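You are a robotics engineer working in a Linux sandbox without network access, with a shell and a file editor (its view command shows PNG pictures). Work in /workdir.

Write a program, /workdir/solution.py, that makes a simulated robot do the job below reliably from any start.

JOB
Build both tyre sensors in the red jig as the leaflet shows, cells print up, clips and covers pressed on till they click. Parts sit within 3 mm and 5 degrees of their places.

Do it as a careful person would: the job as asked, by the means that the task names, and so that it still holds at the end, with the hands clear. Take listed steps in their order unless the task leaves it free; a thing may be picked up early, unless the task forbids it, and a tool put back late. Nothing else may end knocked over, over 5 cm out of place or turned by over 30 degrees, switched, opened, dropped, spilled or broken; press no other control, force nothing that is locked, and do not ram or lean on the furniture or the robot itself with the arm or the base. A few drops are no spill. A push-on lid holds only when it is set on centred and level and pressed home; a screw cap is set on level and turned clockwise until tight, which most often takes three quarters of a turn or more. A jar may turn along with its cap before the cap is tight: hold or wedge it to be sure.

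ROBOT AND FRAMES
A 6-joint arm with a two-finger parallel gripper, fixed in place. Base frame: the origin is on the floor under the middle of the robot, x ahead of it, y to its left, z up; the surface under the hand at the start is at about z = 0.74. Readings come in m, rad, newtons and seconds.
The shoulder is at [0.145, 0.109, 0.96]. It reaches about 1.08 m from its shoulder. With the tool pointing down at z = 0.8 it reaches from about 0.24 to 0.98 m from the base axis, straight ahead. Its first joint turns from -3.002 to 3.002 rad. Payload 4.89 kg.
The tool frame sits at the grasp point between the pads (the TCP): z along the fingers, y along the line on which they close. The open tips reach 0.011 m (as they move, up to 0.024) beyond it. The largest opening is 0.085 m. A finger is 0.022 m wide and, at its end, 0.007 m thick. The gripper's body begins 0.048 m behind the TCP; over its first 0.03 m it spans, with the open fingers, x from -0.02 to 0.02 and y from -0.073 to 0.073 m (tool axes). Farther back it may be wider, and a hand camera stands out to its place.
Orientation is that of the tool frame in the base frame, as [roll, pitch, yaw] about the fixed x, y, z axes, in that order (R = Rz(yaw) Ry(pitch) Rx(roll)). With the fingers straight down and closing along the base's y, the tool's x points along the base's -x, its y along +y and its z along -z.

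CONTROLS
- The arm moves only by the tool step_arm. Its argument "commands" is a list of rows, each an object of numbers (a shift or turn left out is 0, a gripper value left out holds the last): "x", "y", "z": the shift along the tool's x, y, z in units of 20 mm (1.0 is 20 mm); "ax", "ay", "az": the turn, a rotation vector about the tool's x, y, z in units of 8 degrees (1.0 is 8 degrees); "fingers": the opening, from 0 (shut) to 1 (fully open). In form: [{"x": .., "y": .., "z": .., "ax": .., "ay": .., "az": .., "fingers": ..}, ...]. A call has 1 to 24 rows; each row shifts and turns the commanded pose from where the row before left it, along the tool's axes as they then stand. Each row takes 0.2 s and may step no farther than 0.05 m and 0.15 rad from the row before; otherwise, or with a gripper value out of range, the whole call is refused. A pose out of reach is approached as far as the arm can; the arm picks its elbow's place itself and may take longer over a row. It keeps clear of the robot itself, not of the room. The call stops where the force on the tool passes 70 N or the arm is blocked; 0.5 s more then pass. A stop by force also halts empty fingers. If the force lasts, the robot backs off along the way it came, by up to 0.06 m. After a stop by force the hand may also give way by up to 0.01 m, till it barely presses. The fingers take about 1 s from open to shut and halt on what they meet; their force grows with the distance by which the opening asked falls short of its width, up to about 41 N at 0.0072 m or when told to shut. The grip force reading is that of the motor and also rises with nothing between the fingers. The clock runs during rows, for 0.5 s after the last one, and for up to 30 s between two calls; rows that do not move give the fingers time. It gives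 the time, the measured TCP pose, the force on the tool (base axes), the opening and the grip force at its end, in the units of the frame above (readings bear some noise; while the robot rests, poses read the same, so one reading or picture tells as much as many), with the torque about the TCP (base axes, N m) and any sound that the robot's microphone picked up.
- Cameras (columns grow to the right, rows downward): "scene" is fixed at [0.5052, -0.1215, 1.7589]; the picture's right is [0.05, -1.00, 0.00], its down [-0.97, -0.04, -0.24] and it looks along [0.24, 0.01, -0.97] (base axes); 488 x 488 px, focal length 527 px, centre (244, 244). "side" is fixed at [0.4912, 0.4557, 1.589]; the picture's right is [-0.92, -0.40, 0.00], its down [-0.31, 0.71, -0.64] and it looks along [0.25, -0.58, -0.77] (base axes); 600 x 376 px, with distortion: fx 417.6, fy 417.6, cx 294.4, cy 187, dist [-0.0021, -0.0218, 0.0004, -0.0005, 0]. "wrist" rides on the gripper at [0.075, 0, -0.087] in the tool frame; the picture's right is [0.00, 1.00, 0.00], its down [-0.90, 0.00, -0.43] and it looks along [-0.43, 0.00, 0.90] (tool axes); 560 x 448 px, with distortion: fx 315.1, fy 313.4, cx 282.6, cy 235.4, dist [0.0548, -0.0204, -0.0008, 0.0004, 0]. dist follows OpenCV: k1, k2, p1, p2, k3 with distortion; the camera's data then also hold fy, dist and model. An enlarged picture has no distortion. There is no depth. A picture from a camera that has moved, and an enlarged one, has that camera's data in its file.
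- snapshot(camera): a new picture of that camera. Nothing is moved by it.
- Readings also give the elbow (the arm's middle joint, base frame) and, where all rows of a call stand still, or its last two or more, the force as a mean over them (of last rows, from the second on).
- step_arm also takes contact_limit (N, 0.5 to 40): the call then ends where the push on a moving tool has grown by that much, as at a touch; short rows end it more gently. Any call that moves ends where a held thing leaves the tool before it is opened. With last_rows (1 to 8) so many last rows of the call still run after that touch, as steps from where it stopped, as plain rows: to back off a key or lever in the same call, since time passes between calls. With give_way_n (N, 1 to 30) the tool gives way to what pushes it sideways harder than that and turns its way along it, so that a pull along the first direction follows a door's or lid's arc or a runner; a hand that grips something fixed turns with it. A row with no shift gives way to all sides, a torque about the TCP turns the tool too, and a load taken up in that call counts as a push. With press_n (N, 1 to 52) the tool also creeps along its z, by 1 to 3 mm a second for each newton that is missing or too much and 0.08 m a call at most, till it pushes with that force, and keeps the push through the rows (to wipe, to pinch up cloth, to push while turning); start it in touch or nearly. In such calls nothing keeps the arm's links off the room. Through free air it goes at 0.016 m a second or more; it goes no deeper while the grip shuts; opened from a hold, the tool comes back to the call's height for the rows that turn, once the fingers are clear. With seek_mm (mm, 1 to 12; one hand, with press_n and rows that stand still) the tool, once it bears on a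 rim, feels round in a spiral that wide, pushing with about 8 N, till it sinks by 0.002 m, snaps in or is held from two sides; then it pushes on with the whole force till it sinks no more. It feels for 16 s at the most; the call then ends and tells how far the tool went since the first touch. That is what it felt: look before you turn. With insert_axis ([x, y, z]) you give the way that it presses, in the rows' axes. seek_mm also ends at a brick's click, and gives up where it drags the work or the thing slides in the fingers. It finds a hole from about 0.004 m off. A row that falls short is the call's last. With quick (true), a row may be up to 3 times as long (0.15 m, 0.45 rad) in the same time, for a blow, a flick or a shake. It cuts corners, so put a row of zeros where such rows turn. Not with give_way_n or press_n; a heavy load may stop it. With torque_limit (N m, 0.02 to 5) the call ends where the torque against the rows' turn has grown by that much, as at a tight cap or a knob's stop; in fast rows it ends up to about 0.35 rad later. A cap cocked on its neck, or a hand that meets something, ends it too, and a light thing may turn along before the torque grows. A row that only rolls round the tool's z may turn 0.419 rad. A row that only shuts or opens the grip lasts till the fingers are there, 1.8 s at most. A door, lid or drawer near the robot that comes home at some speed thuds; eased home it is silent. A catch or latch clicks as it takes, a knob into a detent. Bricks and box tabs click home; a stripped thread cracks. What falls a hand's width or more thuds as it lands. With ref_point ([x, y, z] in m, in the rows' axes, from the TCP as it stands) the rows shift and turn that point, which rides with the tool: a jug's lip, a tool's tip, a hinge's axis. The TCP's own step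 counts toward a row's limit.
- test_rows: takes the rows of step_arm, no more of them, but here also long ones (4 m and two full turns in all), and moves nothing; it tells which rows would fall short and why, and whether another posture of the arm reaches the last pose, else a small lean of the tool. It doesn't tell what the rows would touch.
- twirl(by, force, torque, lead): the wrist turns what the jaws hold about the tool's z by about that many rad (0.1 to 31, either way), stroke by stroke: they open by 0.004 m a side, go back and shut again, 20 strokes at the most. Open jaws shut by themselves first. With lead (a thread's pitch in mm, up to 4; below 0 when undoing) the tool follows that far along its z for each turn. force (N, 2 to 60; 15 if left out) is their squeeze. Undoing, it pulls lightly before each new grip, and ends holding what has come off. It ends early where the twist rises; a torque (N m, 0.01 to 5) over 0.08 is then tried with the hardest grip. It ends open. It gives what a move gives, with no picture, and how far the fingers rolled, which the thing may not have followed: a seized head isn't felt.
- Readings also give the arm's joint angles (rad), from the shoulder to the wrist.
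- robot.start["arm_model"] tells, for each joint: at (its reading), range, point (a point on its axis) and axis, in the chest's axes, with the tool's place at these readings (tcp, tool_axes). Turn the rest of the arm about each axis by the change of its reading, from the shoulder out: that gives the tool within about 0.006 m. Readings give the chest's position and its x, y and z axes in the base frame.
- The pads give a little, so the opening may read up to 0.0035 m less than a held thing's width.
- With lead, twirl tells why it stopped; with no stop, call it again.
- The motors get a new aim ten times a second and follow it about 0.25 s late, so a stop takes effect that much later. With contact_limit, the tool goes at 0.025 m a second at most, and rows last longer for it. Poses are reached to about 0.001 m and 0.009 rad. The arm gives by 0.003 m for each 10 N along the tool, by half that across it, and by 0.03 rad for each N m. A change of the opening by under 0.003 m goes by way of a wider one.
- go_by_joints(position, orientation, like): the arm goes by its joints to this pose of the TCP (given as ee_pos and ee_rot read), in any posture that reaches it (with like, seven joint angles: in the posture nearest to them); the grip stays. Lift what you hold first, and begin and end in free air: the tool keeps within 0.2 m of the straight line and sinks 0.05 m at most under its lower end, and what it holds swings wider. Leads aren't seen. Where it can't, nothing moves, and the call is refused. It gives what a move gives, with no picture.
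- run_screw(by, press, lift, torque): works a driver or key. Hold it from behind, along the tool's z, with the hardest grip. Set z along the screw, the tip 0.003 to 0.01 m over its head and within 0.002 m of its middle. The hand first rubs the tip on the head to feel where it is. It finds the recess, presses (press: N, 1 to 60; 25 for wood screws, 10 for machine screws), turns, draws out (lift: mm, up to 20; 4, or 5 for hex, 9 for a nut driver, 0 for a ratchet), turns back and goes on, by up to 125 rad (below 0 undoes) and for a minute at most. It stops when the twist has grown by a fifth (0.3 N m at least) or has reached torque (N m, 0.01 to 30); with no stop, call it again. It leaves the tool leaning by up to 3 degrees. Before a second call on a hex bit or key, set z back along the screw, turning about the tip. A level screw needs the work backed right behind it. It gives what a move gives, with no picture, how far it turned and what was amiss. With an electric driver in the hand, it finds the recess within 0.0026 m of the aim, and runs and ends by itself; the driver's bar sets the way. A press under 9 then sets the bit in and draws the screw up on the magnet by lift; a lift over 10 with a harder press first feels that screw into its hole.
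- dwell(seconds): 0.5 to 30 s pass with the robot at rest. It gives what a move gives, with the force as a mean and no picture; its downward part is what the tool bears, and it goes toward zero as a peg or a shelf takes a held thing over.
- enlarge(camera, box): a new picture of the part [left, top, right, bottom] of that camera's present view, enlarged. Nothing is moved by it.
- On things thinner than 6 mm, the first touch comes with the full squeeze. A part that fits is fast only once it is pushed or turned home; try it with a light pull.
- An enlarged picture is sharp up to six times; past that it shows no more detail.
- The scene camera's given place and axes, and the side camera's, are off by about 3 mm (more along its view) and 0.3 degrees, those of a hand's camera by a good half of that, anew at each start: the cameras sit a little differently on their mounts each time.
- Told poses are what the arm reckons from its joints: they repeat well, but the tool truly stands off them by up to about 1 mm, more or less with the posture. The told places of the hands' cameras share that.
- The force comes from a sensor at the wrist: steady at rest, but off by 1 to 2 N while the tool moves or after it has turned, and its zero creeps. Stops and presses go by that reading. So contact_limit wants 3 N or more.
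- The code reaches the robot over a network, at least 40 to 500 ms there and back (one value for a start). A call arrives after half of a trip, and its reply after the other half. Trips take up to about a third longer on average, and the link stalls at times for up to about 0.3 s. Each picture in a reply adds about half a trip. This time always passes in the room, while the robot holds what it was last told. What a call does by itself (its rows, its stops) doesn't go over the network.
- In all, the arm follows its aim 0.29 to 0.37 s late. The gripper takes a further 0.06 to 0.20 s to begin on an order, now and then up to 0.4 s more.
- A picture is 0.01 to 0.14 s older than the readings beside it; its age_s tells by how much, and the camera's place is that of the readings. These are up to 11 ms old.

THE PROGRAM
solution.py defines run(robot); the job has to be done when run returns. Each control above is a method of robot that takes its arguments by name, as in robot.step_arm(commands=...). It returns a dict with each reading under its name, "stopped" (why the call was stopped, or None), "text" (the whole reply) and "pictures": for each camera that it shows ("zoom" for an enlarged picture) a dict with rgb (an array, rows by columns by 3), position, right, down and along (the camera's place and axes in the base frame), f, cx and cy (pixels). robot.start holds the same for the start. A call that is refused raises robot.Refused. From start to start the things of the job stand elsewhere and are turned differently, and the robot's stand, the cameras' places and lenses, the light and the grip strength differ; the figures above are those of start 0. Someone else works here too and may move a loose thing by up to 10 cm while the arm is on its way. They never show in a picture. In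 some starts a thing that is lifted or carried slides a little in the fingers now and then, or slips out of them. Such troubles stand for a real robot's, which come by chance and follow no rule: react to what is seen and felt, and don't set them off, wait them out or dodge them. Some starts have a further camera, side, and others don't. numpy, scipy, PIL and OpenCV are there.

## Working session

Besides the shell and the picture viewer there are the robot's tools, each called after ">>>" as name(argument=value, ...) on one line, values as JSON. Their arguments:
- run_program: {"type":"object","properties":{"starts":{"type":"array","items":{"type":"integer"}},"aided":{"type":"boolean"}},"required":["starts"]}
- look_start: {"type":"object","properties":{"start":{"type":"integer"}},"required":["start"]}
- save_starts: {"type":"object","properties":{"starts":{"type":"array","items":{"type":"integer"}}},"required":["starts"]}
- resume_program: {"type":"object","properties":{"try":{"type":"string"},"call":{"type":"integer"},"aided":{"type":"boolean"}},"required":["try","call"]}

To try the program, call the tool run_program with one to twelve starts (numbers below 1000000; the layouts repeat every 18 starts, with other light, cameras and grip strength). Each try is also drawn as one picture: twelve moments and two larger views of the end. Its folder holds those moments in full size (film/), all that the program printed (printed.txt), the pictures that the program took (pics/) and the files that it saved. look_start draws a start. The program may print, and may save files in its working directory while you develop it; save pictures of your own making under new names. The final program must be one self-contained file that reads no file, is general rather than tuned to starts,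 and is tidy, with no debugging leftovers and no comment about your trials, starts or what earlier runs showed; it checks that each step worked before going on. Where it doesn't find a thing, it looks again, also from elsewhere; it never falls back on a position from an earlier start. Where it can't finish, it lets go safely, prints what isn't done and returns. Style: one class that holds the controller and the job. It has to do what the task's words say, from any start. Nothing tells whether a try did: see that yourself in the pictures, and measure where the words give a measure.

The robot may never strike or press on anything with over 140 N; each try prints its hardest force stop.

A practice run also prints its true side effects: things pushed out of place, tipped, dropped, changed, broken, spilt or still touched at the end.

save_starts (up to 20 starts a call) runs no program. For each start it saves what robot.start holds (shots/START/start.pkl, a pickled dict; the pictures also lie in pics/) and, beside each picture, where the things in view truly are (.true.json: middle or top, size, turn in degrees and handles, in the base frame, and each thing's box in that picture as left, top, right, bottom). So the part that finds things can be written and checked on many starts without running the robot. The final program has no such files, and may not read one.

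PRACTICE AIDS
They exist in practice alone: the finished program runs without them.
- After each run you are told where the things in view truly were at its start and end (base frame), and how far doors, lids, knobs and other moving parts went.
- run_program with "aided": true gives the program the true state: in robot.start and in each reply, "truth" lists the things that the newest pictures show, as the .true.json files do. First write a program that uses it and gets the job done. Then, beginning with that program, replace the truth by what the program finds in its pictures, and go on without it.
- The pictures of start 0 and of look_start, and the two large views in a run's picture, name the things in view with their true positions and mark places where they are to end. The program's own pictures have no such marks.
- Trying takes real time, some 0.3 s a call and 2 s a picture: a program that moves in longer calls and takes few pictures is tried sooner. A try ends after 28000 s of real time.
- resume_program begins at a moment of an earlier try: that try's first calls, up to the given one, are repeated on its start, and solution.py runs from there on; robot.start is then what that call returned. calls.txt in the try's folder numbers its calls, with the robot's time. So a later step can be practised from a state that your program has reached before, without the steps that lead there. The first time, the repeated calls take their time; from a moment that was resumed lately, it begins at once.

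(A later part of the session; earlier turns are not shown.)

```bash
cd /workdir && ls && wc -l main.py dev/wrap.py && cat dev/wrap.py
```

```text
build.sh
dev
lg.sh
main.py
mont.py
pics
runs
shots
sm.sh
solution.py
start0
t.py
 1519 main.py
  100 dev/wrap.py
 1619 total


# ======================= development wrapper =======================
import time as _time, pickle as _pickle, traceback as _tb, os as _os
np.set_printoptions(precision=2, suppress=True, linewidth=200)
def _d(a, b):
    w, r = difference(a, b); return f"{w/MM}{r/DEG}"
def _p(T):
    return f"{(T[:3,3]/MM).round(1)}{Rotation.from_matrix(T[:3,:3]).as_euler('xyz',degrees=True).round(1)}"
class Dev(SensorBuilder):
    def __init__(s, robot):
        s.logf = open('log.txt', 'w'); s.nv = 0; s.t0 = _time.time(); s.lastview = None; s.ncall = 0
        _os.makedirs('v', exist_ok=True)
        super().__init__(robot)
    def log(s, *a): print(f"[{s.reply['time']:.0f}s/{_time.time()-s.t0:.0f} c{s.ncall}]", *a, file=s.logf, flush=True)
    def send(s, rows, **o):
        aim = s.goal if getattr(s,'goal',None) is not None else s.tool; s.ncall += 1
        try: return super().send(rows, **o)
        finally:
            r = s.reply
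            extra = [l for l in r['text'].split('\n') if l.split(':')[0] not in ('time','ee_pos','ee_rot','ft_force','moment','opening','grip_force','joint angles','elbow','chest position','chest axes','mean force',"joints allow a turn about the tool's z of")]
            s.log('   mv', len(rows), {k:v for k,v in o.items() if k!='insert_axis'} or '', (s.tool[:3,3]/MM).round(1), 'err', (s.tool[:3,3]-aim[:3,3])/MM, round(np.linalg.norm(difference(aim,s.tool)[1])/DEG,2), 'F', r['ft_force'], 'op', round(s.opening,1), ' | '.join('STOP' if 'as much as was asked' in e else e[:160] for e in extra))
    def follow(s, poses, *a, **k):
        s.goal = poses[-1] if len(poses) else None
        try: return super().follow(poses, *a, **k)
        finally: s.goal = None
    def look(s, camera, points=None, margin=0.0):
        s.flush(); s.ncall += 1
        v = super().look(camera, points, margin); s.nv += 1; v.id = s.nv; v.draw = []; s.lastview = v
        v.state = _pickle.dumps(dict(things=s.things, held=s.held, jig=s.jig, built=s.built, tool=s.tool, bench=s.bench, opening=s.opening, fingers=s.fingers, reply={k:x for k,x in s.reply.items() if k not in('pictures','truth')}, bench_outline=s.bench_outline))
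        return v
    def flush(s):
        v = s.lastview
        if v is None: return
        im = cv2.resize(v.rgb, None, fx=1.5, fy=1.5, interpolation=cv2.INTER_CUBIC)
        for i, (px, txt) in enumerate(v.draw):
            col = [(0,255,255),(255,255,0),(255,0,255),(255,255,255)][i % 4]
            for u in px: cv2.circle(im, tuple(int(k) for k in np.round(((u+.5)*1.5-.5)*8)), 6, col, -1, cv2.LINE_AA, 3)
            cv2.putText(im, f"{v.id} {txt}", (5, 22+22*i), 0, .7, col, 2)
        cv2.imwrite(f'v/{v.id:03d}.jpg', im[..., ::-1])
        _pickle.dump({k: x for k, x in vars(v).items() if k not in ('soft','edges','draw','masks')}, open(f'v/{v.id:03d}.pkl','wb'))
        s.lastview = None
    def show(s, view, form, pose, txt, screens=None):
        if pose is not None and hasattr(view, 'draw'):
            view.draw.append((s.seen_edges(view, form, pose, view.screens if screens is None else screens)[1], txt))
    def refine(s, view, form, pose, slack, screens, *a, **k):
        f = super().refine(view, form, pose, slack, screens, *a, **k); s.fits.append((f, form, screens, view)); return f
    fits = []
    def best(s, txt):
        if s.fits:
            f, form, screens, view = max(s.fits, key=lambda x: x[0].quality)
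            s.show(view, form, f.pose, f'{txt} {f.quality:.2f}', screens); q = sorted((round(x[0].quality,2) for x in s.fits), reverse=True)[:4]; s.fits = []
            return f"v{getattr(view,'id',0)} q{q}"
    def identify(s, view, name, *a, **k):
        s.fits = []; f = super().identify(view, name, *a, **k)
        s.log('identify', name, view.camera, s.best(name), _p(f.pose) if f.pose is not None else None); return f
    def measure_lying(s, thing):
        b = thing.pose; s.fits = []
        try: super().measure_lying(thing)
        finally: s.log('lying', thing.name, s.best('lying'), _p(thing.pose), 'moved', _d(b, thing.pose))
    def measure_held(s, view):
        b = s.held.pose; s.fits = []
        try: super().measure_held(view)
        finally: s.log('held', s.held.thing.name, s.best('held'), 'moved', _d(b, s.held.pose))
    def measure_jig(s, view, nest):
        sh = s.built.get(('shell', nest)); rel = inv(s.jig.pose)@sh.pose if sh else None
        b = s.jig.pose@NESTS[nest]; s.fits = []; super().measure_jig(view, nest); q = [round(f[0].quality,2) for f in s.fits]; s.best('jig'); s.log('jig', view.id, q, 'moved', _d(b, s.jig.pose@NESTS[nest]), 'shell', _d(rel, inv(s.jig.pose)@sh.pose) if sh else '')
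    def reconcile(s, views, jig, mount):
        for f, form, screens, view in s.fits[-4:]: s.log('calib view', round(f.quality,2), _p(f.pose@NESTS[0]))
        s.best('jig'); r = super().reconcile(views, jig, mount); s.log('calib', _p(r[0]), _d(mount, r[1])); return r
    def settle_on(s, jig):
        s.log('settle', _p(jig), 'from', _p(s.jig.pose), 'cam', _d(EYE, s.corrections['wrist'])); super().settle_on(jig)
    def choose(s, thing, seat):
        t = _time.time(); p = super().choose(thing, seat)
        s.log('plan', thing.name, 'seating' if p.seating else 'REGRASP '+_p(p.goal), 'w', p.grip.width, 'tip', _p(p.grip.pose@shift(z=tip(p.grip.width))), 'spare', p.spare, f'cost {p.cost:.1f} t {_time.time()-t:.1f}'); return p
    def sits(s, view, thing, nest):
        ok = super().sits(view, thing, nest); s.log('CHECK', thing.name, nest, ok, s.best('check'), _d(s.seat(thing.name, nest), thing.pose)); return ok
    def coverage(s, view, name, *a, **k):
        r = super().coverage(view, name, *a, **k); s.log('coverage', name, round(r,2)); return r
    def headroom(s, goal):
        r = super().headroom(goal); s.log('headroom', r/MM); s.igoal = goal; return r
    def let_go(s):
        if getattr(s,'igoal',None) is not None: s.log('LETGO', s.held.thing.name, (apply(s.tool, s.held.pose[:3,3])-apply(s.igoal, s.held.pose[:3,3]))/MM); s.igoal=None
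        super().let_go()
    def add(s, name, pose):
        s.log('add', name, _p(pose)); return super().add(name, pose)
    def place(s, name, nest):
        s.log('=== PLACE', name, nest)
        try: return super().place(name, nest)
        except Trouble as e: s.log('TROUBLE', e); raise
    def read_print(s, view, name, pose):
        r = super().read_print(view, name, pose)
        if name == 'cell' and pose[2,2]**2 > .5:
            face = s.brightness(view, pose if pose[2,2] > 0 else pose@frame(KINDS[name].shape.middle)@turn('x',180)@inv(frame(KINDS[name].shape.middle)), span(7.5, 0.25), span(7.5, 0.25), 5); s.log('print', view.camera, view.id, round(float(np.mean(face < 0.72*np.median(face))),3), r[2,2] > 0)
        return r
def run(robot):
    d = Dev(robot)
    try: d.run()
    except Exception: d.log(_tb.format_exc()); print(_tb.format_exc()[-600:])
    finally: d.flush()
```

```bash
cd /workdir && sed -n 1,520p main.py
```

```text
"""Builds two tyre sensors in the red jig, in the order of the leaflet.

The fixed cameras find the things on the bench. The hand's camera measures each part before it is
gripped, in the fingers and in its place, by fitting the edges of a model of it to the picture.
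Poses are 4 x 4 matrices in metres; the models are written in millimetres.
"""
from collections import Counter
from functools import lru_cache
from itertools import product
from types import SimpleNamespace as Record

import cv2
import numpy as np
from numpy.linalg import inv
from scipy.optimize import least_squares
from scipy.spatial.transform import Rotation

MM = 1e-3
DEG = np.pi / 180
EYE = np.eye(4)


# ---------------------------------------------------------------- poses

def frame(position=(0, 0, 0), rotation=np.eye(3)):
    pose = np.eye(4)
    pose[:3, :3], pose[:3, 3] = rotation, position
    return pose


def turn(axes, degrees):
    return frame(rotation=Rotation.from_euler(axes, degrees, degrees=True).as_matrix())


def shift(x=0, y=0, z=0):
    return frame(np.array([x, y, z]) * MM)


def about(point, rotvec):
    """The turn by a rotation vector about a point."""
    return frame(point, Rotation.from_rotvec(rotvec).as_matrix()) @ frame(-point)


def apply(pose, points):
    return np.asarray(points) @ pose[:3, :3].T + pose[:3, 3]


def unit(vectors):
    return vectors / np.maximum(np.linalg.norm(vectors, axis=-1, keepdims=True), 1e-12)


def difference(a, b):
    """Shift and rotation vector that lead from pose a to pose b, in the axes of a."""
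    step = inv(a) @ b
    return step[:3, 3], Rotation.from_matrix(step[:3, :3]).as_rotvec()


def level(pose):
    """The pose with its tilt taken out."""
    return frame(pose[:3, 3]) @ turn("z", np.arctan2(pose[1, 0], pose[0, 0]) / DEG)


def slant(up):
    """Degrees by which a direction is off the vertical, given its upward part."""
    return np.arccos(np.clip(up, -1, 1)) / DEG


def span(reach, step):
    count = int(round(reach / step))
    return np.arange(-count, count + 1) * step


def grid(xs, ys, zs=(0,)):
    return np.array(list(product(xs, ys, zs)), float) * MM


# ---------------------------------------------------------------- shapes

def outline(points, z):
    return np.c_[np.array(points, float), np.full(len(points), z)] * MM


def ring(length, width, z, radius=0, x=0, y=0):
    """A rectangle with rounded corners."""
    points = []
    for quarter, (sx, sy) in enumerate(((1, 1), (-1, 1), (-1, -1), (1, -1))):
        for angle in (quarter + np.linspace(0, 1, 7 if radius else 1)) * np.pi / 2:
            points.append((x + sx * (length / 2 - radius) + radius * np.cos(angle),
                           y + sy * (width / 2 - radius) + radius * np.sin(angle)))
    return outline(points, z)


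def circle(diameter, z, x=0, y=0, count=32):
    angles = np.arange(count) * 2 * np.pi / count
    return outline(np.c_[x + diameter / 2 * np.cos(angles), y + diameter / 2 * np.sin(angles)], z)


def loft(*rings, pose=EYE, hollow=False, spacing=1.0):
    """A convex solid through a stack of rings: its edges, the faces beside them and its planes."""
    def flat(*arrays):
        return np.concatenate([array.reshape(-1, 3) for array in arrays])

    corners = apply(pose, np.array(rings))
    onward = np.roll(corners, -1, 1)
    sides = unit(np.cross(onward[:-1] - corners[:-1], corners[1:] - corners[:-1]))
    top = np.tile(pose[:3, 2], (1, corners.shape[1], 1))
    faces = np.concatenate([-top, sides, top])
    normals = flat(sides, top[0, 0], -top[0, 0])
    levels = (normals * flat(corners[:-1], corners[-1, 0], corners[0, 0])).sum(1)
    return Record(start=flat(corners, corners[:-1]), end=flat(onward, corners[1:]),
                  left=flat(faces[:-1], sides), right=flat(faces[1:], np.roll(sides, 1, 1)),
                  planes=np.c_[normals, levels], hollow=hollow, spacing=spacing)


def box(length, width, bottom, top, x=0, y=0, radius=0, **options):
    return loft(ring(length, width, bottom, radius, x, y), ring(length, width, top, radius, x, y), **options)


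def mark(line):
    """A closed line that shows on an upward face."""
    up = np.tile([0.0, 0.0, 1.0], (len(line), 1))
    return Record(start=line, end=np.roll(line, -1, 0), left=up, right=0 * up, planes=None, spacing=1.0)


def shape(*pieces, fineness=1.0):
    """Points along the edges of some pieces, with their solids."""
    start, end, left, right = (np.concatenate([getattr(piece, name) for piece in pieces])
                               for name in ("start", "end", "left", "right"))
    spacing = np.concatenate([np.full(len(piece.start), piece.spacing) for piece in pieces]) * MM / fineness
    counts = np.maximum(1, np.round(np.linalg.norm(end - start, axis=1) / spacing)).astype(int)
    edge = np.repeat(np.arange(len(start)), counts)
    along = np.concatenate([(np.arange(count) + 0.5) / count for count in counts])[:, None]
    solids = [piece for piece in pieces if piece.planes is not None]
    low, high = start.min(0), start.max(0)
    return Record(points=start[edge] + along * (end - start)[edge], tangents=unit(end - start)[edge],
                  left=left[edge], right=right[edge], solids=[piece.planes for piece in solids],
                  screens=[piece.planes for piece in solids if not piece.hollow], corners=start,
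                  low=low, high=high, middle=(low + high) / 2, radius=np.linalg.norm(high - low) / 2)


def moved(solids, pose):
    return [np.c_[planes[:, :3] @ pose[:3, :3].T, planes[:, 3] + planes[:, :3] @ pose[:3, :3].T @ pose[:3, 3]]
            for planes in solids]


def combined(members):
    """One shape out of several (shape, pose) pairs."""
    def turned(name):
        return np.concatenate([getattr(form, name) @ pose[:3, :3].T for form, pose in members])

    return Record(points=np.concatenate([apply(pose, form.points) for form, pose in members]),
                  tangents=turned("tangents"), left=turned("left"), right=turned("right"),
                  screens=[planes for form, pose in members for planes in moved(form.screens, pose)],
                  middle=apply(members[-1][1], members[-1][0].middle))


def hidden(points, eye, solids, grow):
    """Which points lie behind one of the solids, seen from the eye."""
    result = np.zeros(len(points), bool)
    for planes in solids:
        here = points @ planes[:, :3].T - planes[:, 3] - grow
        there = planes[:, :3] @ eye - planes[:, 3] - grow
        cut = here / np.where(here == there, 1, here - there)
        enters = np.where(here > 0, np.where(there > 0, 2, cut), 0).max(1)
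        leaves = np.where((here <= 0) & (there > 0), cut, 1).min(1)
        result |= enters < leaves
    return result


def gap(first, first_pose, second, second_pose, enough=5 * MM):
    """The room between two shapes, up to `enough`; below zero where they overlap."""
    for a, b, pose in ((first, second, inv(second_pose) @ first_pose), (second, first, inv(first_pose) @ second_pose)):
        points = apply(pose, a.points)
        points = points[((points > b.low - enough) & (points < b.high + enough)).all(1)]
        for planes in b.solids if len(points) else ():
            enough = min(enough, (points @ planes[:, :3].T - planes[:, 3]).max(1).min())
        if enough < 0:
            break
    return enough


# ---------------------------------------------------------------- the hand

FULL_OPENING = 85.0
DOWN = turn("y", 180)


def tip(opening):
    """How far the finger tips stand beyond the TCP at an opening (both in mm)."""
    return np.sqrt(57.15 ** 2 - (opening / 2 - 5.6) ** 2) - 32.5


@lru_cache(maxsize=None)
def hand(opening):
    """Fingers, gripper, camera and wrist in the tool frame, at an opening in mm."""
    end, inner = tip(opening), opening / 2
    pieces = [box(44, 146, -80, -45, spacing=12), loft(circle(95, -290, count=12), circle(95, -80, count=12), spacing=20),
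              box(50, 50, -125, -72, x=75, spacing=10)]
    for side in (1, -1):
        pieces += [box(22, 7.2, end - 38, end, y=side * (inner + 3.6), spacing=1.5),
                   box(16, 8, end - 38, end - 13, y=side * (inner + 11), spacing=4),
                   loft(ring(36, 70, -45, y=side * 38), ring(28, 22, end - 36, y=side * (inner + 11)), spacing=6)]
    return shape(*pieces)


# ---------------------------------------------------------------- the things on the bench

def site(width, xs, zs, pose=EYE, offsets=(0, 4, -4, 7.5, -7.5), cost=0.0):
    """Two parallel faces of a part, `width` apart along the y of `pose`, on which the pads can close."""
    cells = (np.arange(12) + 0.5) / 12
    patch = grid(xs[0] + cells * (xs[1] - xs[0]), [0], zs[0] + cells * (zs[1] - zs[0]))
    return Record(width=width, patch=patch, area=(xs[1] - xs[0]) * (zs[1] - zs[0]), pose=pose, offsets=offsets, cost=cost)


def tilts(axis, *angles):
    return [turn(axis, angle) for angle in angles]


def grounded(form, rotations):
    """Poses of a shape, turned in some ways, with its middle over the origin and its lowest point at zero."""
    return [frame([*-apply(rotation, form.middle)[:2], -apply(rotation, form.corners)[:, 2].min()]) @ rotation
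            for rotation in rotations]


def kind(form, tone, lying=(EYE,), **more):
    """A kind of thing; `lying` gives the ways in which it can rest, the usual one first."""
    return Record(shape=form, tone=tone, rests=grounded(form, lying), **more)


def part(form, tone, lying, tipping, sites, seat, twins=(EYE,), drop=0.0, lead=3.0, clicks=False, watch=(0, 0, 0)):
    """A part of the sensor.

    tipping: tilts from which it tips into its usual rest; seat: its pose in the shell; twins: turns that
    leave it as it is; drop: mm it may be let go above its seat; lead: mm above its seat at which it first
    meets something; clicks: whether it snaps in; watch: towards the side of it that the hand's camera
    sees best, longer the more that matters.
    """
    return kind(form, tone, lying, tipping=grounded(form, tipping), sites=sites, seat=seat, twins=twins, drop=drop,
                lead=lead, clicks=clicks, watch=np.array(watch))


def locator(nest, heading, offset, inner, length):
    rings = [ring(length, depth, z, x=offset, y=inner + 6.15 - depth / 2) for depth, z in ((6.15, 0), (6.15, 1.8), (4.65, 4))]
    return loft(*rings, pose=nest @ turn("z", heading), spacing=2)


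JIG_HEIGHT = 12.0
NESTS = (shift(-56, 0, JIG_HEIGHT), shift(56, 0, JIG_HEIGHT))
LOCATORS = ((90, 0, 38.4, 14.1), (-90, 0, 38.4, 14.1), (180, 0, 17.4, 14.1), (0, 11.5, 17.4, 6.15), (0, -11.5, 17.4, 6.15))
BOARD_OUTLINE = ((14.95, -7), (14.95, 7), (9.5, 12.25), (-14.95, 12.25), (-14.95, -12.25), (9.5, -12.25))
ACROSS = turn("z", 90)

KINDS = {
    "jig": kind(shape(box(241.4, 92.6, 0, JIG_HEIGHT - 0.3, y=5, spacing=10),
                      *(locator(nest, *place) for nest in NESTS for place in LOCATORS)), "red"),
    "stand": kind(shape(box(150, 84, 0, 12, spacing=3),
                        *(loft(circle(16, 12, x, y, 12), circle(16, 20, x, y, 12), spacing=8)
                          for x in (-52, -4) for y in (-21, 21)),
                        mark(ring(4, 9.5, 12, x=54, y=21)), mark(ring(4, 9.5, 12, x=54, y=-21))), "wood"),
    "leaflet": kind(shape(loft(ring(150, 424, 0, x=75), ring(3, 424, 265, x=148.5), spacing=8)), "white"),
    "shell": part(
        shape(box(76.05, 34.05, 0, 5.05, radius=13, spacing=1.5), box(72.1, 30.1, 5.05, 8, radius=11, hollow=True, spacing=1.5),
              mark(ring(68.25, 26.3, 8, 9.15)), mark(circle(15.9, 5.1, -21)), mark(ring(3.9, 9.5, 5.05, x=-4)),
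              mark(ring(12.9, 4.4, 7.7, x=-5.05, y=10.85)), mark(ring(12.9, 4.4, 7.7, x=-5.05, y=-10.85)),
              box(14.5, 8.7, 0.3, 11.8, y=23.35),
              loft(circle(8.3, 3, count=16), circle(8.3, 37.2, count=16), pose=shift(0, 27.2, 7.6) @ turn("x", -71.1), spacing=2)),
        "grey", tilts("x", 0, 168.5), tilts("x", -55, -30, 30, 55),
        [site(15, (-4.5, 4.5), (1, 12), shift(y=23.5) @ ACROSS, offsets=(0, 3, -3, 6, -6)),
         site(34, (8, 25), (0, 5), offsets=(4, -4, 10.5, -10.5), cost=1.5),
         site(34, (-25, -8), (0, 5), offsets=(4, -4, 10.5, -10.5), cost=1.5),
         site(76, (-4, 4), (0, 5), ACROSS, cost=1.5)],
        seat=EYE, drop=0.5, lead=4.0, watch=(0, -3, 0)),
    "board": part(
        shape(loft(outline(BOARD_OUTLINE, 0), outline(BOARD_OUTLINE, 1.57)), box(13.77, 13.74, 1.57, 8.55, x=-1),
              mark(ring(4.08, 4.15, 1.57, x=-12.4, y=6)), mark(ring(4.08, 4.15, 1.57, x=-12.4, y=-6)),
              mark(circle(2.5, 8.55, 2, 3, 12)), fineness=1.3),
        "green", tilts("x", 0, 180), tilts("x", -60, -35, 35, 60) + tilts("y", -62, -35, 35, 62),
        [site(14, (-8, 6), (1.6, 8.5)), site(14, (-7, 7), (3, 8.5), shift(-1) @ ACROSS, cost=1.0),
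         site(24.6, (-15, 9), (0, 1.6), cost=3.0)],
        seat=shift(17.3, 0, 5), drop=0.5),
    "cell": part(
        shape(loft(circle(22.6, 0), circle(24.5, 0.8), circle(24.5, 4.5), circle(23.85, 5)), fineness=2),
        "grey", tilts("y", 0, 90), tilts("x", -68, -40, 40, 68), [site(24.5, (-1, 1), (0, 4.6), offsets=(0, 7, -7))],
        seat=shift(-21, 0, 5), twins=tilts("z", *range(0, 360, 30)), drop=2.6),
    "clip": part(
        shape(box(6.96, 15.85, 0, 7.93), box(15.42, 5.95, 5.06, 5.72, x=-11.21),
              loft(ring(2.2, 7.8, -3.9), ring(3.45, 9.05, -3.1), ring(3.45, 9.05, 0)), fineness=2),
        "orange", tilts("y", -25, 90, 180) + tilts("x", 90, -90), tilts("y", -75, -50, -10),
        [site(16, (-3.5, 3.5), (0, 8)), site(7, (-8, 8), (0, 8), ACROSS, cost=3.0)],
        seat=shift(-4, 0, 5), lead=4.0, clicks=True, watch=(-0.5, 0, 0)),
    "cover": part(
        shape(box(75.7, 33.8, 0, 10.95, radius=12.8)),
        "black", tilts("x", 0, 90, -90), tilts("x", -50, -25, 25, 50),
        [site(76, (-4, 4), (0, 11), ACROSS), site(34, (-25, 25), (0, 11), offsets=(0, 20.5, -20.5), cost=2.5)],
        seat=shift(0, 0, 5), lead=3.5, clicks=True, watch=(0, -0.5, 0)),
}
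PARTS = ("shell", "board", "cell", "clip", "cover")
STEPS = [("shell", 0), ("shell", 1)] + [(name, nest) for nest in (0, 1) for name in ("board", "cell", "clip", "cover")]

# Bounds on log(R/G), log(B/G) and log(G), taken against the bench mat nearby.
TONES = {
    "mat": ((-0.1, -0.1, -0.7), (0.1, 0.1, 0.5)),
    "red": ((0.8, -0.22, -1.4), (1.6, 0.2, 0)),
    "wood": ((0.33, -0.42, -0.6), (0.7, -0.1, 0.5)),
    "white": ((0.15, 0.02, 0.25), (0.4, 0.3, 2)),
    "grey": ((0.16, 0.04, -0.5), (0.4, 0.3, 1.2)),
    "black": ((0.1, 0, -3), (0.45, 0.35, -0.55)),
    "green": ((-2, -1, -2), (-0.16, -0.1, 0.2)),
    "orange": ((0.72, -2.5, -1.6), (2.5, -0.33, 0.7)),
}
# Height (mm), and least and greatest area (mm²), of the patch of its tone that shows a part.
BLOB_SIZES = {"clip": (7, 25, 500), "board": (22, 120, 1300), "cover": (9, 600, 4500), "shell": (6, 1000, 5000),
              "cell": (22, 200, 800)}


def middle_of(thing):
    return apply(thing.pose, KINDS[thing.name].shape.middle)


def askew(name, pose):
    """Degrees by which a pose is tilted from the usual rest."""
    return slant(pose[2, :3] @ KINDS[name].rests[0][2, :3])


@lru_cache(maxsize=None)
def grips(name):
    """All ways to hold a part: tool poses in its frame, with the cost of a small or one-sided hold."""
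    found = []
    for face in KINDS[name].sites:
        centre = face.patch.mean(0)
        for lean, offset, depth in product([-5, 5, *range(-169, 183, 13)], face.offsets, (2.6, 3, 3.6, 4.4, 5.5, 7, 9)):
            leaning = frame(centre) @ turn("y", lean)
            x, _, z = apply(inv(leaning), face.patch).T / MM
            between = np.abs(x - offset) < 11
            if not between.any():
                continue
            top = z[between].max() + 0.3
            area = face.area * (between & (z > top - depth)).mean()
            if area < 4 or top - depth < z.min() - 2.5:
                continue
            cost = face.cost - 1.5 * np.log(area) + 0.06 * abs(offset)
            for side in (0, 180):
                pose = face.pose @ leaning @ shift(offset, 0, top - depth) @ turn("z", side) @ DOWN @ shift(z=-tip(face.width))
                found.append(Record(pose=pose, width=face.width, cost=cost))
    return found


class Trouble(Exception):
    """A step did not go as planned."""


class SensorBuilder:
    """The controller and the job."""

    BENCH_GUESS = 0.74
    TRAVEL_HEIGHT = 52 * MM
    MAX_LEAN = 66.0
    POOR_FIT, FAIR_FIT, SURE_FIT = 0.38, 0.56, 0.74
    TRIES = 9

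    def __init__(self, robot):
        self.robot = robot
        start = robot.start
        self.clicks = 0
        self.read(start)
        self.fingers = FULL_OPENING
        self.read_arm_model(start)
        self.fixed_cameras = [name for name in ("scene", "side") if name in start["pictures"]]
        self.corrections = {name: EYE for name in start["pictures"]}
        self.cameras = {name: self.view_of(name, picture) for name, picture in start["pictures"].items()}
        self.mat_tones = {name: self.mat_tone(view) for name, view in self.cameras.items()}
        self.mount = inv(self.tool) @ self.cameras["wrist"].pose
        self.bench = self.BENCH_GUESS
        self.bench_outline = None
        self.things = []
        self.jig = None
        self.held = None
        self.built = {}
        self.hints = []
        self.examined = []
        self.calibrated = False

    # ------------------------------------------------------------ the arm's geometry

    def read_arm_model(self, start):
        model = start["arm_model"]
        chest = frame(start["chest position"], np.array(start["chest axes"]).T)
        self.real_joints = np.linalg.norm(model["axis"], axis=1) > 0.5
        self.arm = Record(
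            axes=unit(np.array(model["axis"])[self.real_joints] @ chest[:3, :3].T),
            points=apply(chest, np.array(model["point"])[self.real_joints]),
            at=np.array(model["at"])[self.real_joints], range=np.array(model["range"])[self.real_joints],
            tool=chest @ frame(model["tcp"], np.array(model["tool_axes"]).T))

    def forward(self, joints):
        """Tool poses, joint axes and joint places for rows of joint angles."""
        pose = np.tile(EYE, (len(joints), 1, 1))
        axes, places = [], []
        for axis, point, angle in zip(self.arm.axes, self.arm.points, (joints - self.arm.at).T):
            axes.append(pose[:, :3, :3] @ axis)
            places.append(pose[:, :3, :3] @ point + pose[:, :3, 3])
            step = np.tile(EYE, (len(joints), 1, 1))
            step[:, :3, :3] = Rotation.from_rotvec(angle[:, None] * axis).as_matrix()
            step[:, :3, 3] = point - step[:, :3, :3] @ point
            pose = pose @ step
        return pose @ self.arm.tool, np.stack(axes, 1), np.stack(places, 1)

    def solve(self, poses, margin=0.25):
        """Joint angles for tool poses in the arm's usual posture, and which of them it reaches."""
        poses = np.array(poses)
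        base = self.arm.points[0]

        def heading(vectors):
            return np.arctan2(vectors[..., 1], vectors[..., 0])

        swing = heading(poses[:, :3, 3] - base) - heading(self.arm.tool[:3, 3] - base)
        joints = np.tile(self.arm.at, (len(poses), 1))
        joints[:, 0] += swing
        joints[:, 5] += swing - heading(poses[:, :3, 1]) + heading(self.arm.tool[:3, 1])
        for _ in range(24):
            tool, axes, places = self.forward(joints)
            rotation = Rotation.from_matrix(poses[:, :3, :3] @ tool[:, :3, :3].transpose(0, 2, 1)).as_rotvec()
            error = np.c_[poses[:, :3, 3] - tool[:, :3, 3], rotation]
            slopes = np.concatenate([np.cross(axes, tool[:, None, :3, 3] - places), axes], 2)
            step = np.linalg.solve(slopes @ slopes.transpose(0, 2, 1) + 1e-4 * np.eye(6), slopes @ error[..., None])[..., 0]
            joints += step / np.maximum(1, np.abs(step).max(1, keepdims=True) / 0.35)
            joints[:, 2] = np.maximum(joints[:, 2], 0.1)
        joints[:, 5] = (joints[:, 5] + np.pi) % (2 * np.pi) - np.pi
        inside = ((joints > self.arm.range[:, 0] + 0.08) & (joints < self.arm.range[:, 1] - 0.08)).all(1)
        return joints, inside & (joints[:, 2] > margin) & (np.abs(error).max(1) < 1e-3)

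    # ------------------------------------------------------------ moving

    def read(self, reply):
        self.reply = reply
        self.tool = frame(reply["ee_pos"], Rotation.from_euler("xyz", reply["ee_rot"]).as_matrix())
        self.opening = reply["opening"] / MM
        self.clicks += any(line.startswith("heard") and ("snap" in line or "click" in line)
                           for line in reply["text"].splitlines())

    def send(self, rows, **options):
        """Runs up to 24 rows; tells whether the call was stopped. Notices a part that is gone."""
        self.read(self.robot.step_arm(commands=rows, **options))
        stopped = bool(self.reply["stopped"])
        if self.held and self.opening < self.held.width - 4.5:
            thing = self.held.thing
            thing.pose, self.held = self.tool @ self.held.pose, None
            self.lose(thing)
            raise Trouble(f"the {thing.name} left the fingers")
        return stopped

    def follow(self, poses, step=40 * MM, rest=0, **options):
        """Moves through tool poses in straight lines; tells whether the arm was stopped on the way."""
        rows, last = [], self.tool
        for pose in poses:
            way, rotvec = difference(last, pose)
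            count = int(max(1, np.ceil(np.linalg.norm(way) / step - 1e-6), np.ceil(np.linalg.norm(rotvec) / 0.14)))
            for index in range(count):
                stride = Rotation.from_rotvec(rotvec * index / count).inv().apply(way / count)
                values = np.r_[stride / 0.02, rotvec / count / (8 * DEG)]
                rows.append(dict(zip(("x", "y", "z", "ax", "ay", "az"), map(float, values))))
            last = pose
        rows += [{"z": 0.0}] * rest
        return any(self.send(rows[first:first + 24], **options) for first in range(0, len(rows), 24))

    def go(self, *poses, step=40 * MM):
        """Moves in free air."""
        if self.follow(poses, step, rest=1):
            raise Trouble(f"the arm was stopped: {self.reply['stopped']}")

    def settle(self, goal, point):
        """Brings a point that rides with the tool as near to its goal as the arm's smallest steps allow."""
        for enough in (0.38, 0.45, 0.5, 0.55):
            if np.linalg.norm(difference(self.tool, goal)[1]) > 0.6 * DEG:
                self.go(shift(z=2) @ goal, goal)
            error = apply(goal, point) - apply(self.tool, point)
            if np.abs(error[:2]).max() < enough * MM:
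                break
            self.go(shift(z=2) @ frame(error) @ self.tool, frame(error) @ self.tool)

    def sink(self, height, force=4.0):
        """Moves gently straight down to a height; tells whether the tool met something first."""
        return self.follow([frame([0, 0, height - self.tool[2, 3]]) @ self.tool], 2.5 * MM, contact_limit=force)

    def press(self, force, **options):
        """Pushes straight down with a force and eases off again."""
        down = [float(value) for value in -self.tool[2, :3]]
        self.send([{"z": 0.0}] * 10, press_n=force, insert_axis=down, **options)
        self.send([{"z": 0.0}] * 8, press_n=1.5, insert_axis=down)

    def set_fingers(self, opening):
        opening = float(np.clip(opening, 0, FULL_OPENING))
        if opening != self.fingers:
            self.fingers = opening
            self.send([{"fingers": opening / FULL_OPENING}, {"z": 0.0}])

    def moving_shapes(self):
        """The hand and what it holds, in the tool frame."""
        shapes = [(hand(round(self.held.width if self.held else self.fingers, 1)), EYE)]
        if self.held:
            shapes.append((KINDS[self.held.thing.name].shape, self.held.pose))
        return shapes

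    def raised(self, pose):
        """The pose, lifted until hand and part pass over everything that lies on the bench."""
        lowest = min(apply(pose @ place, form.corners)[:, 2].min() for form, place in self.moving_shapes())
        return frame([0, 0, max(0.0, self.bench + self.TRAVEL_HEIGHT - lowest)]) @ pose

    def room(self, form, pose, things, enough=5 * MM):
        """The room between a shape and some things."""
        for thing in things:
            enough = gap(form, pose, KINDS[thing.name].shape, thing.pose, enough)
            if enough < 0:
                break
        return enough

    def route(self, start, goal):
        """Poses from start to goal that are in reach, keep the wrist in its range and clear the leaflet."""
        ends, _ = self.solve([start, goal])
        tall = self.named("leaflet")
```

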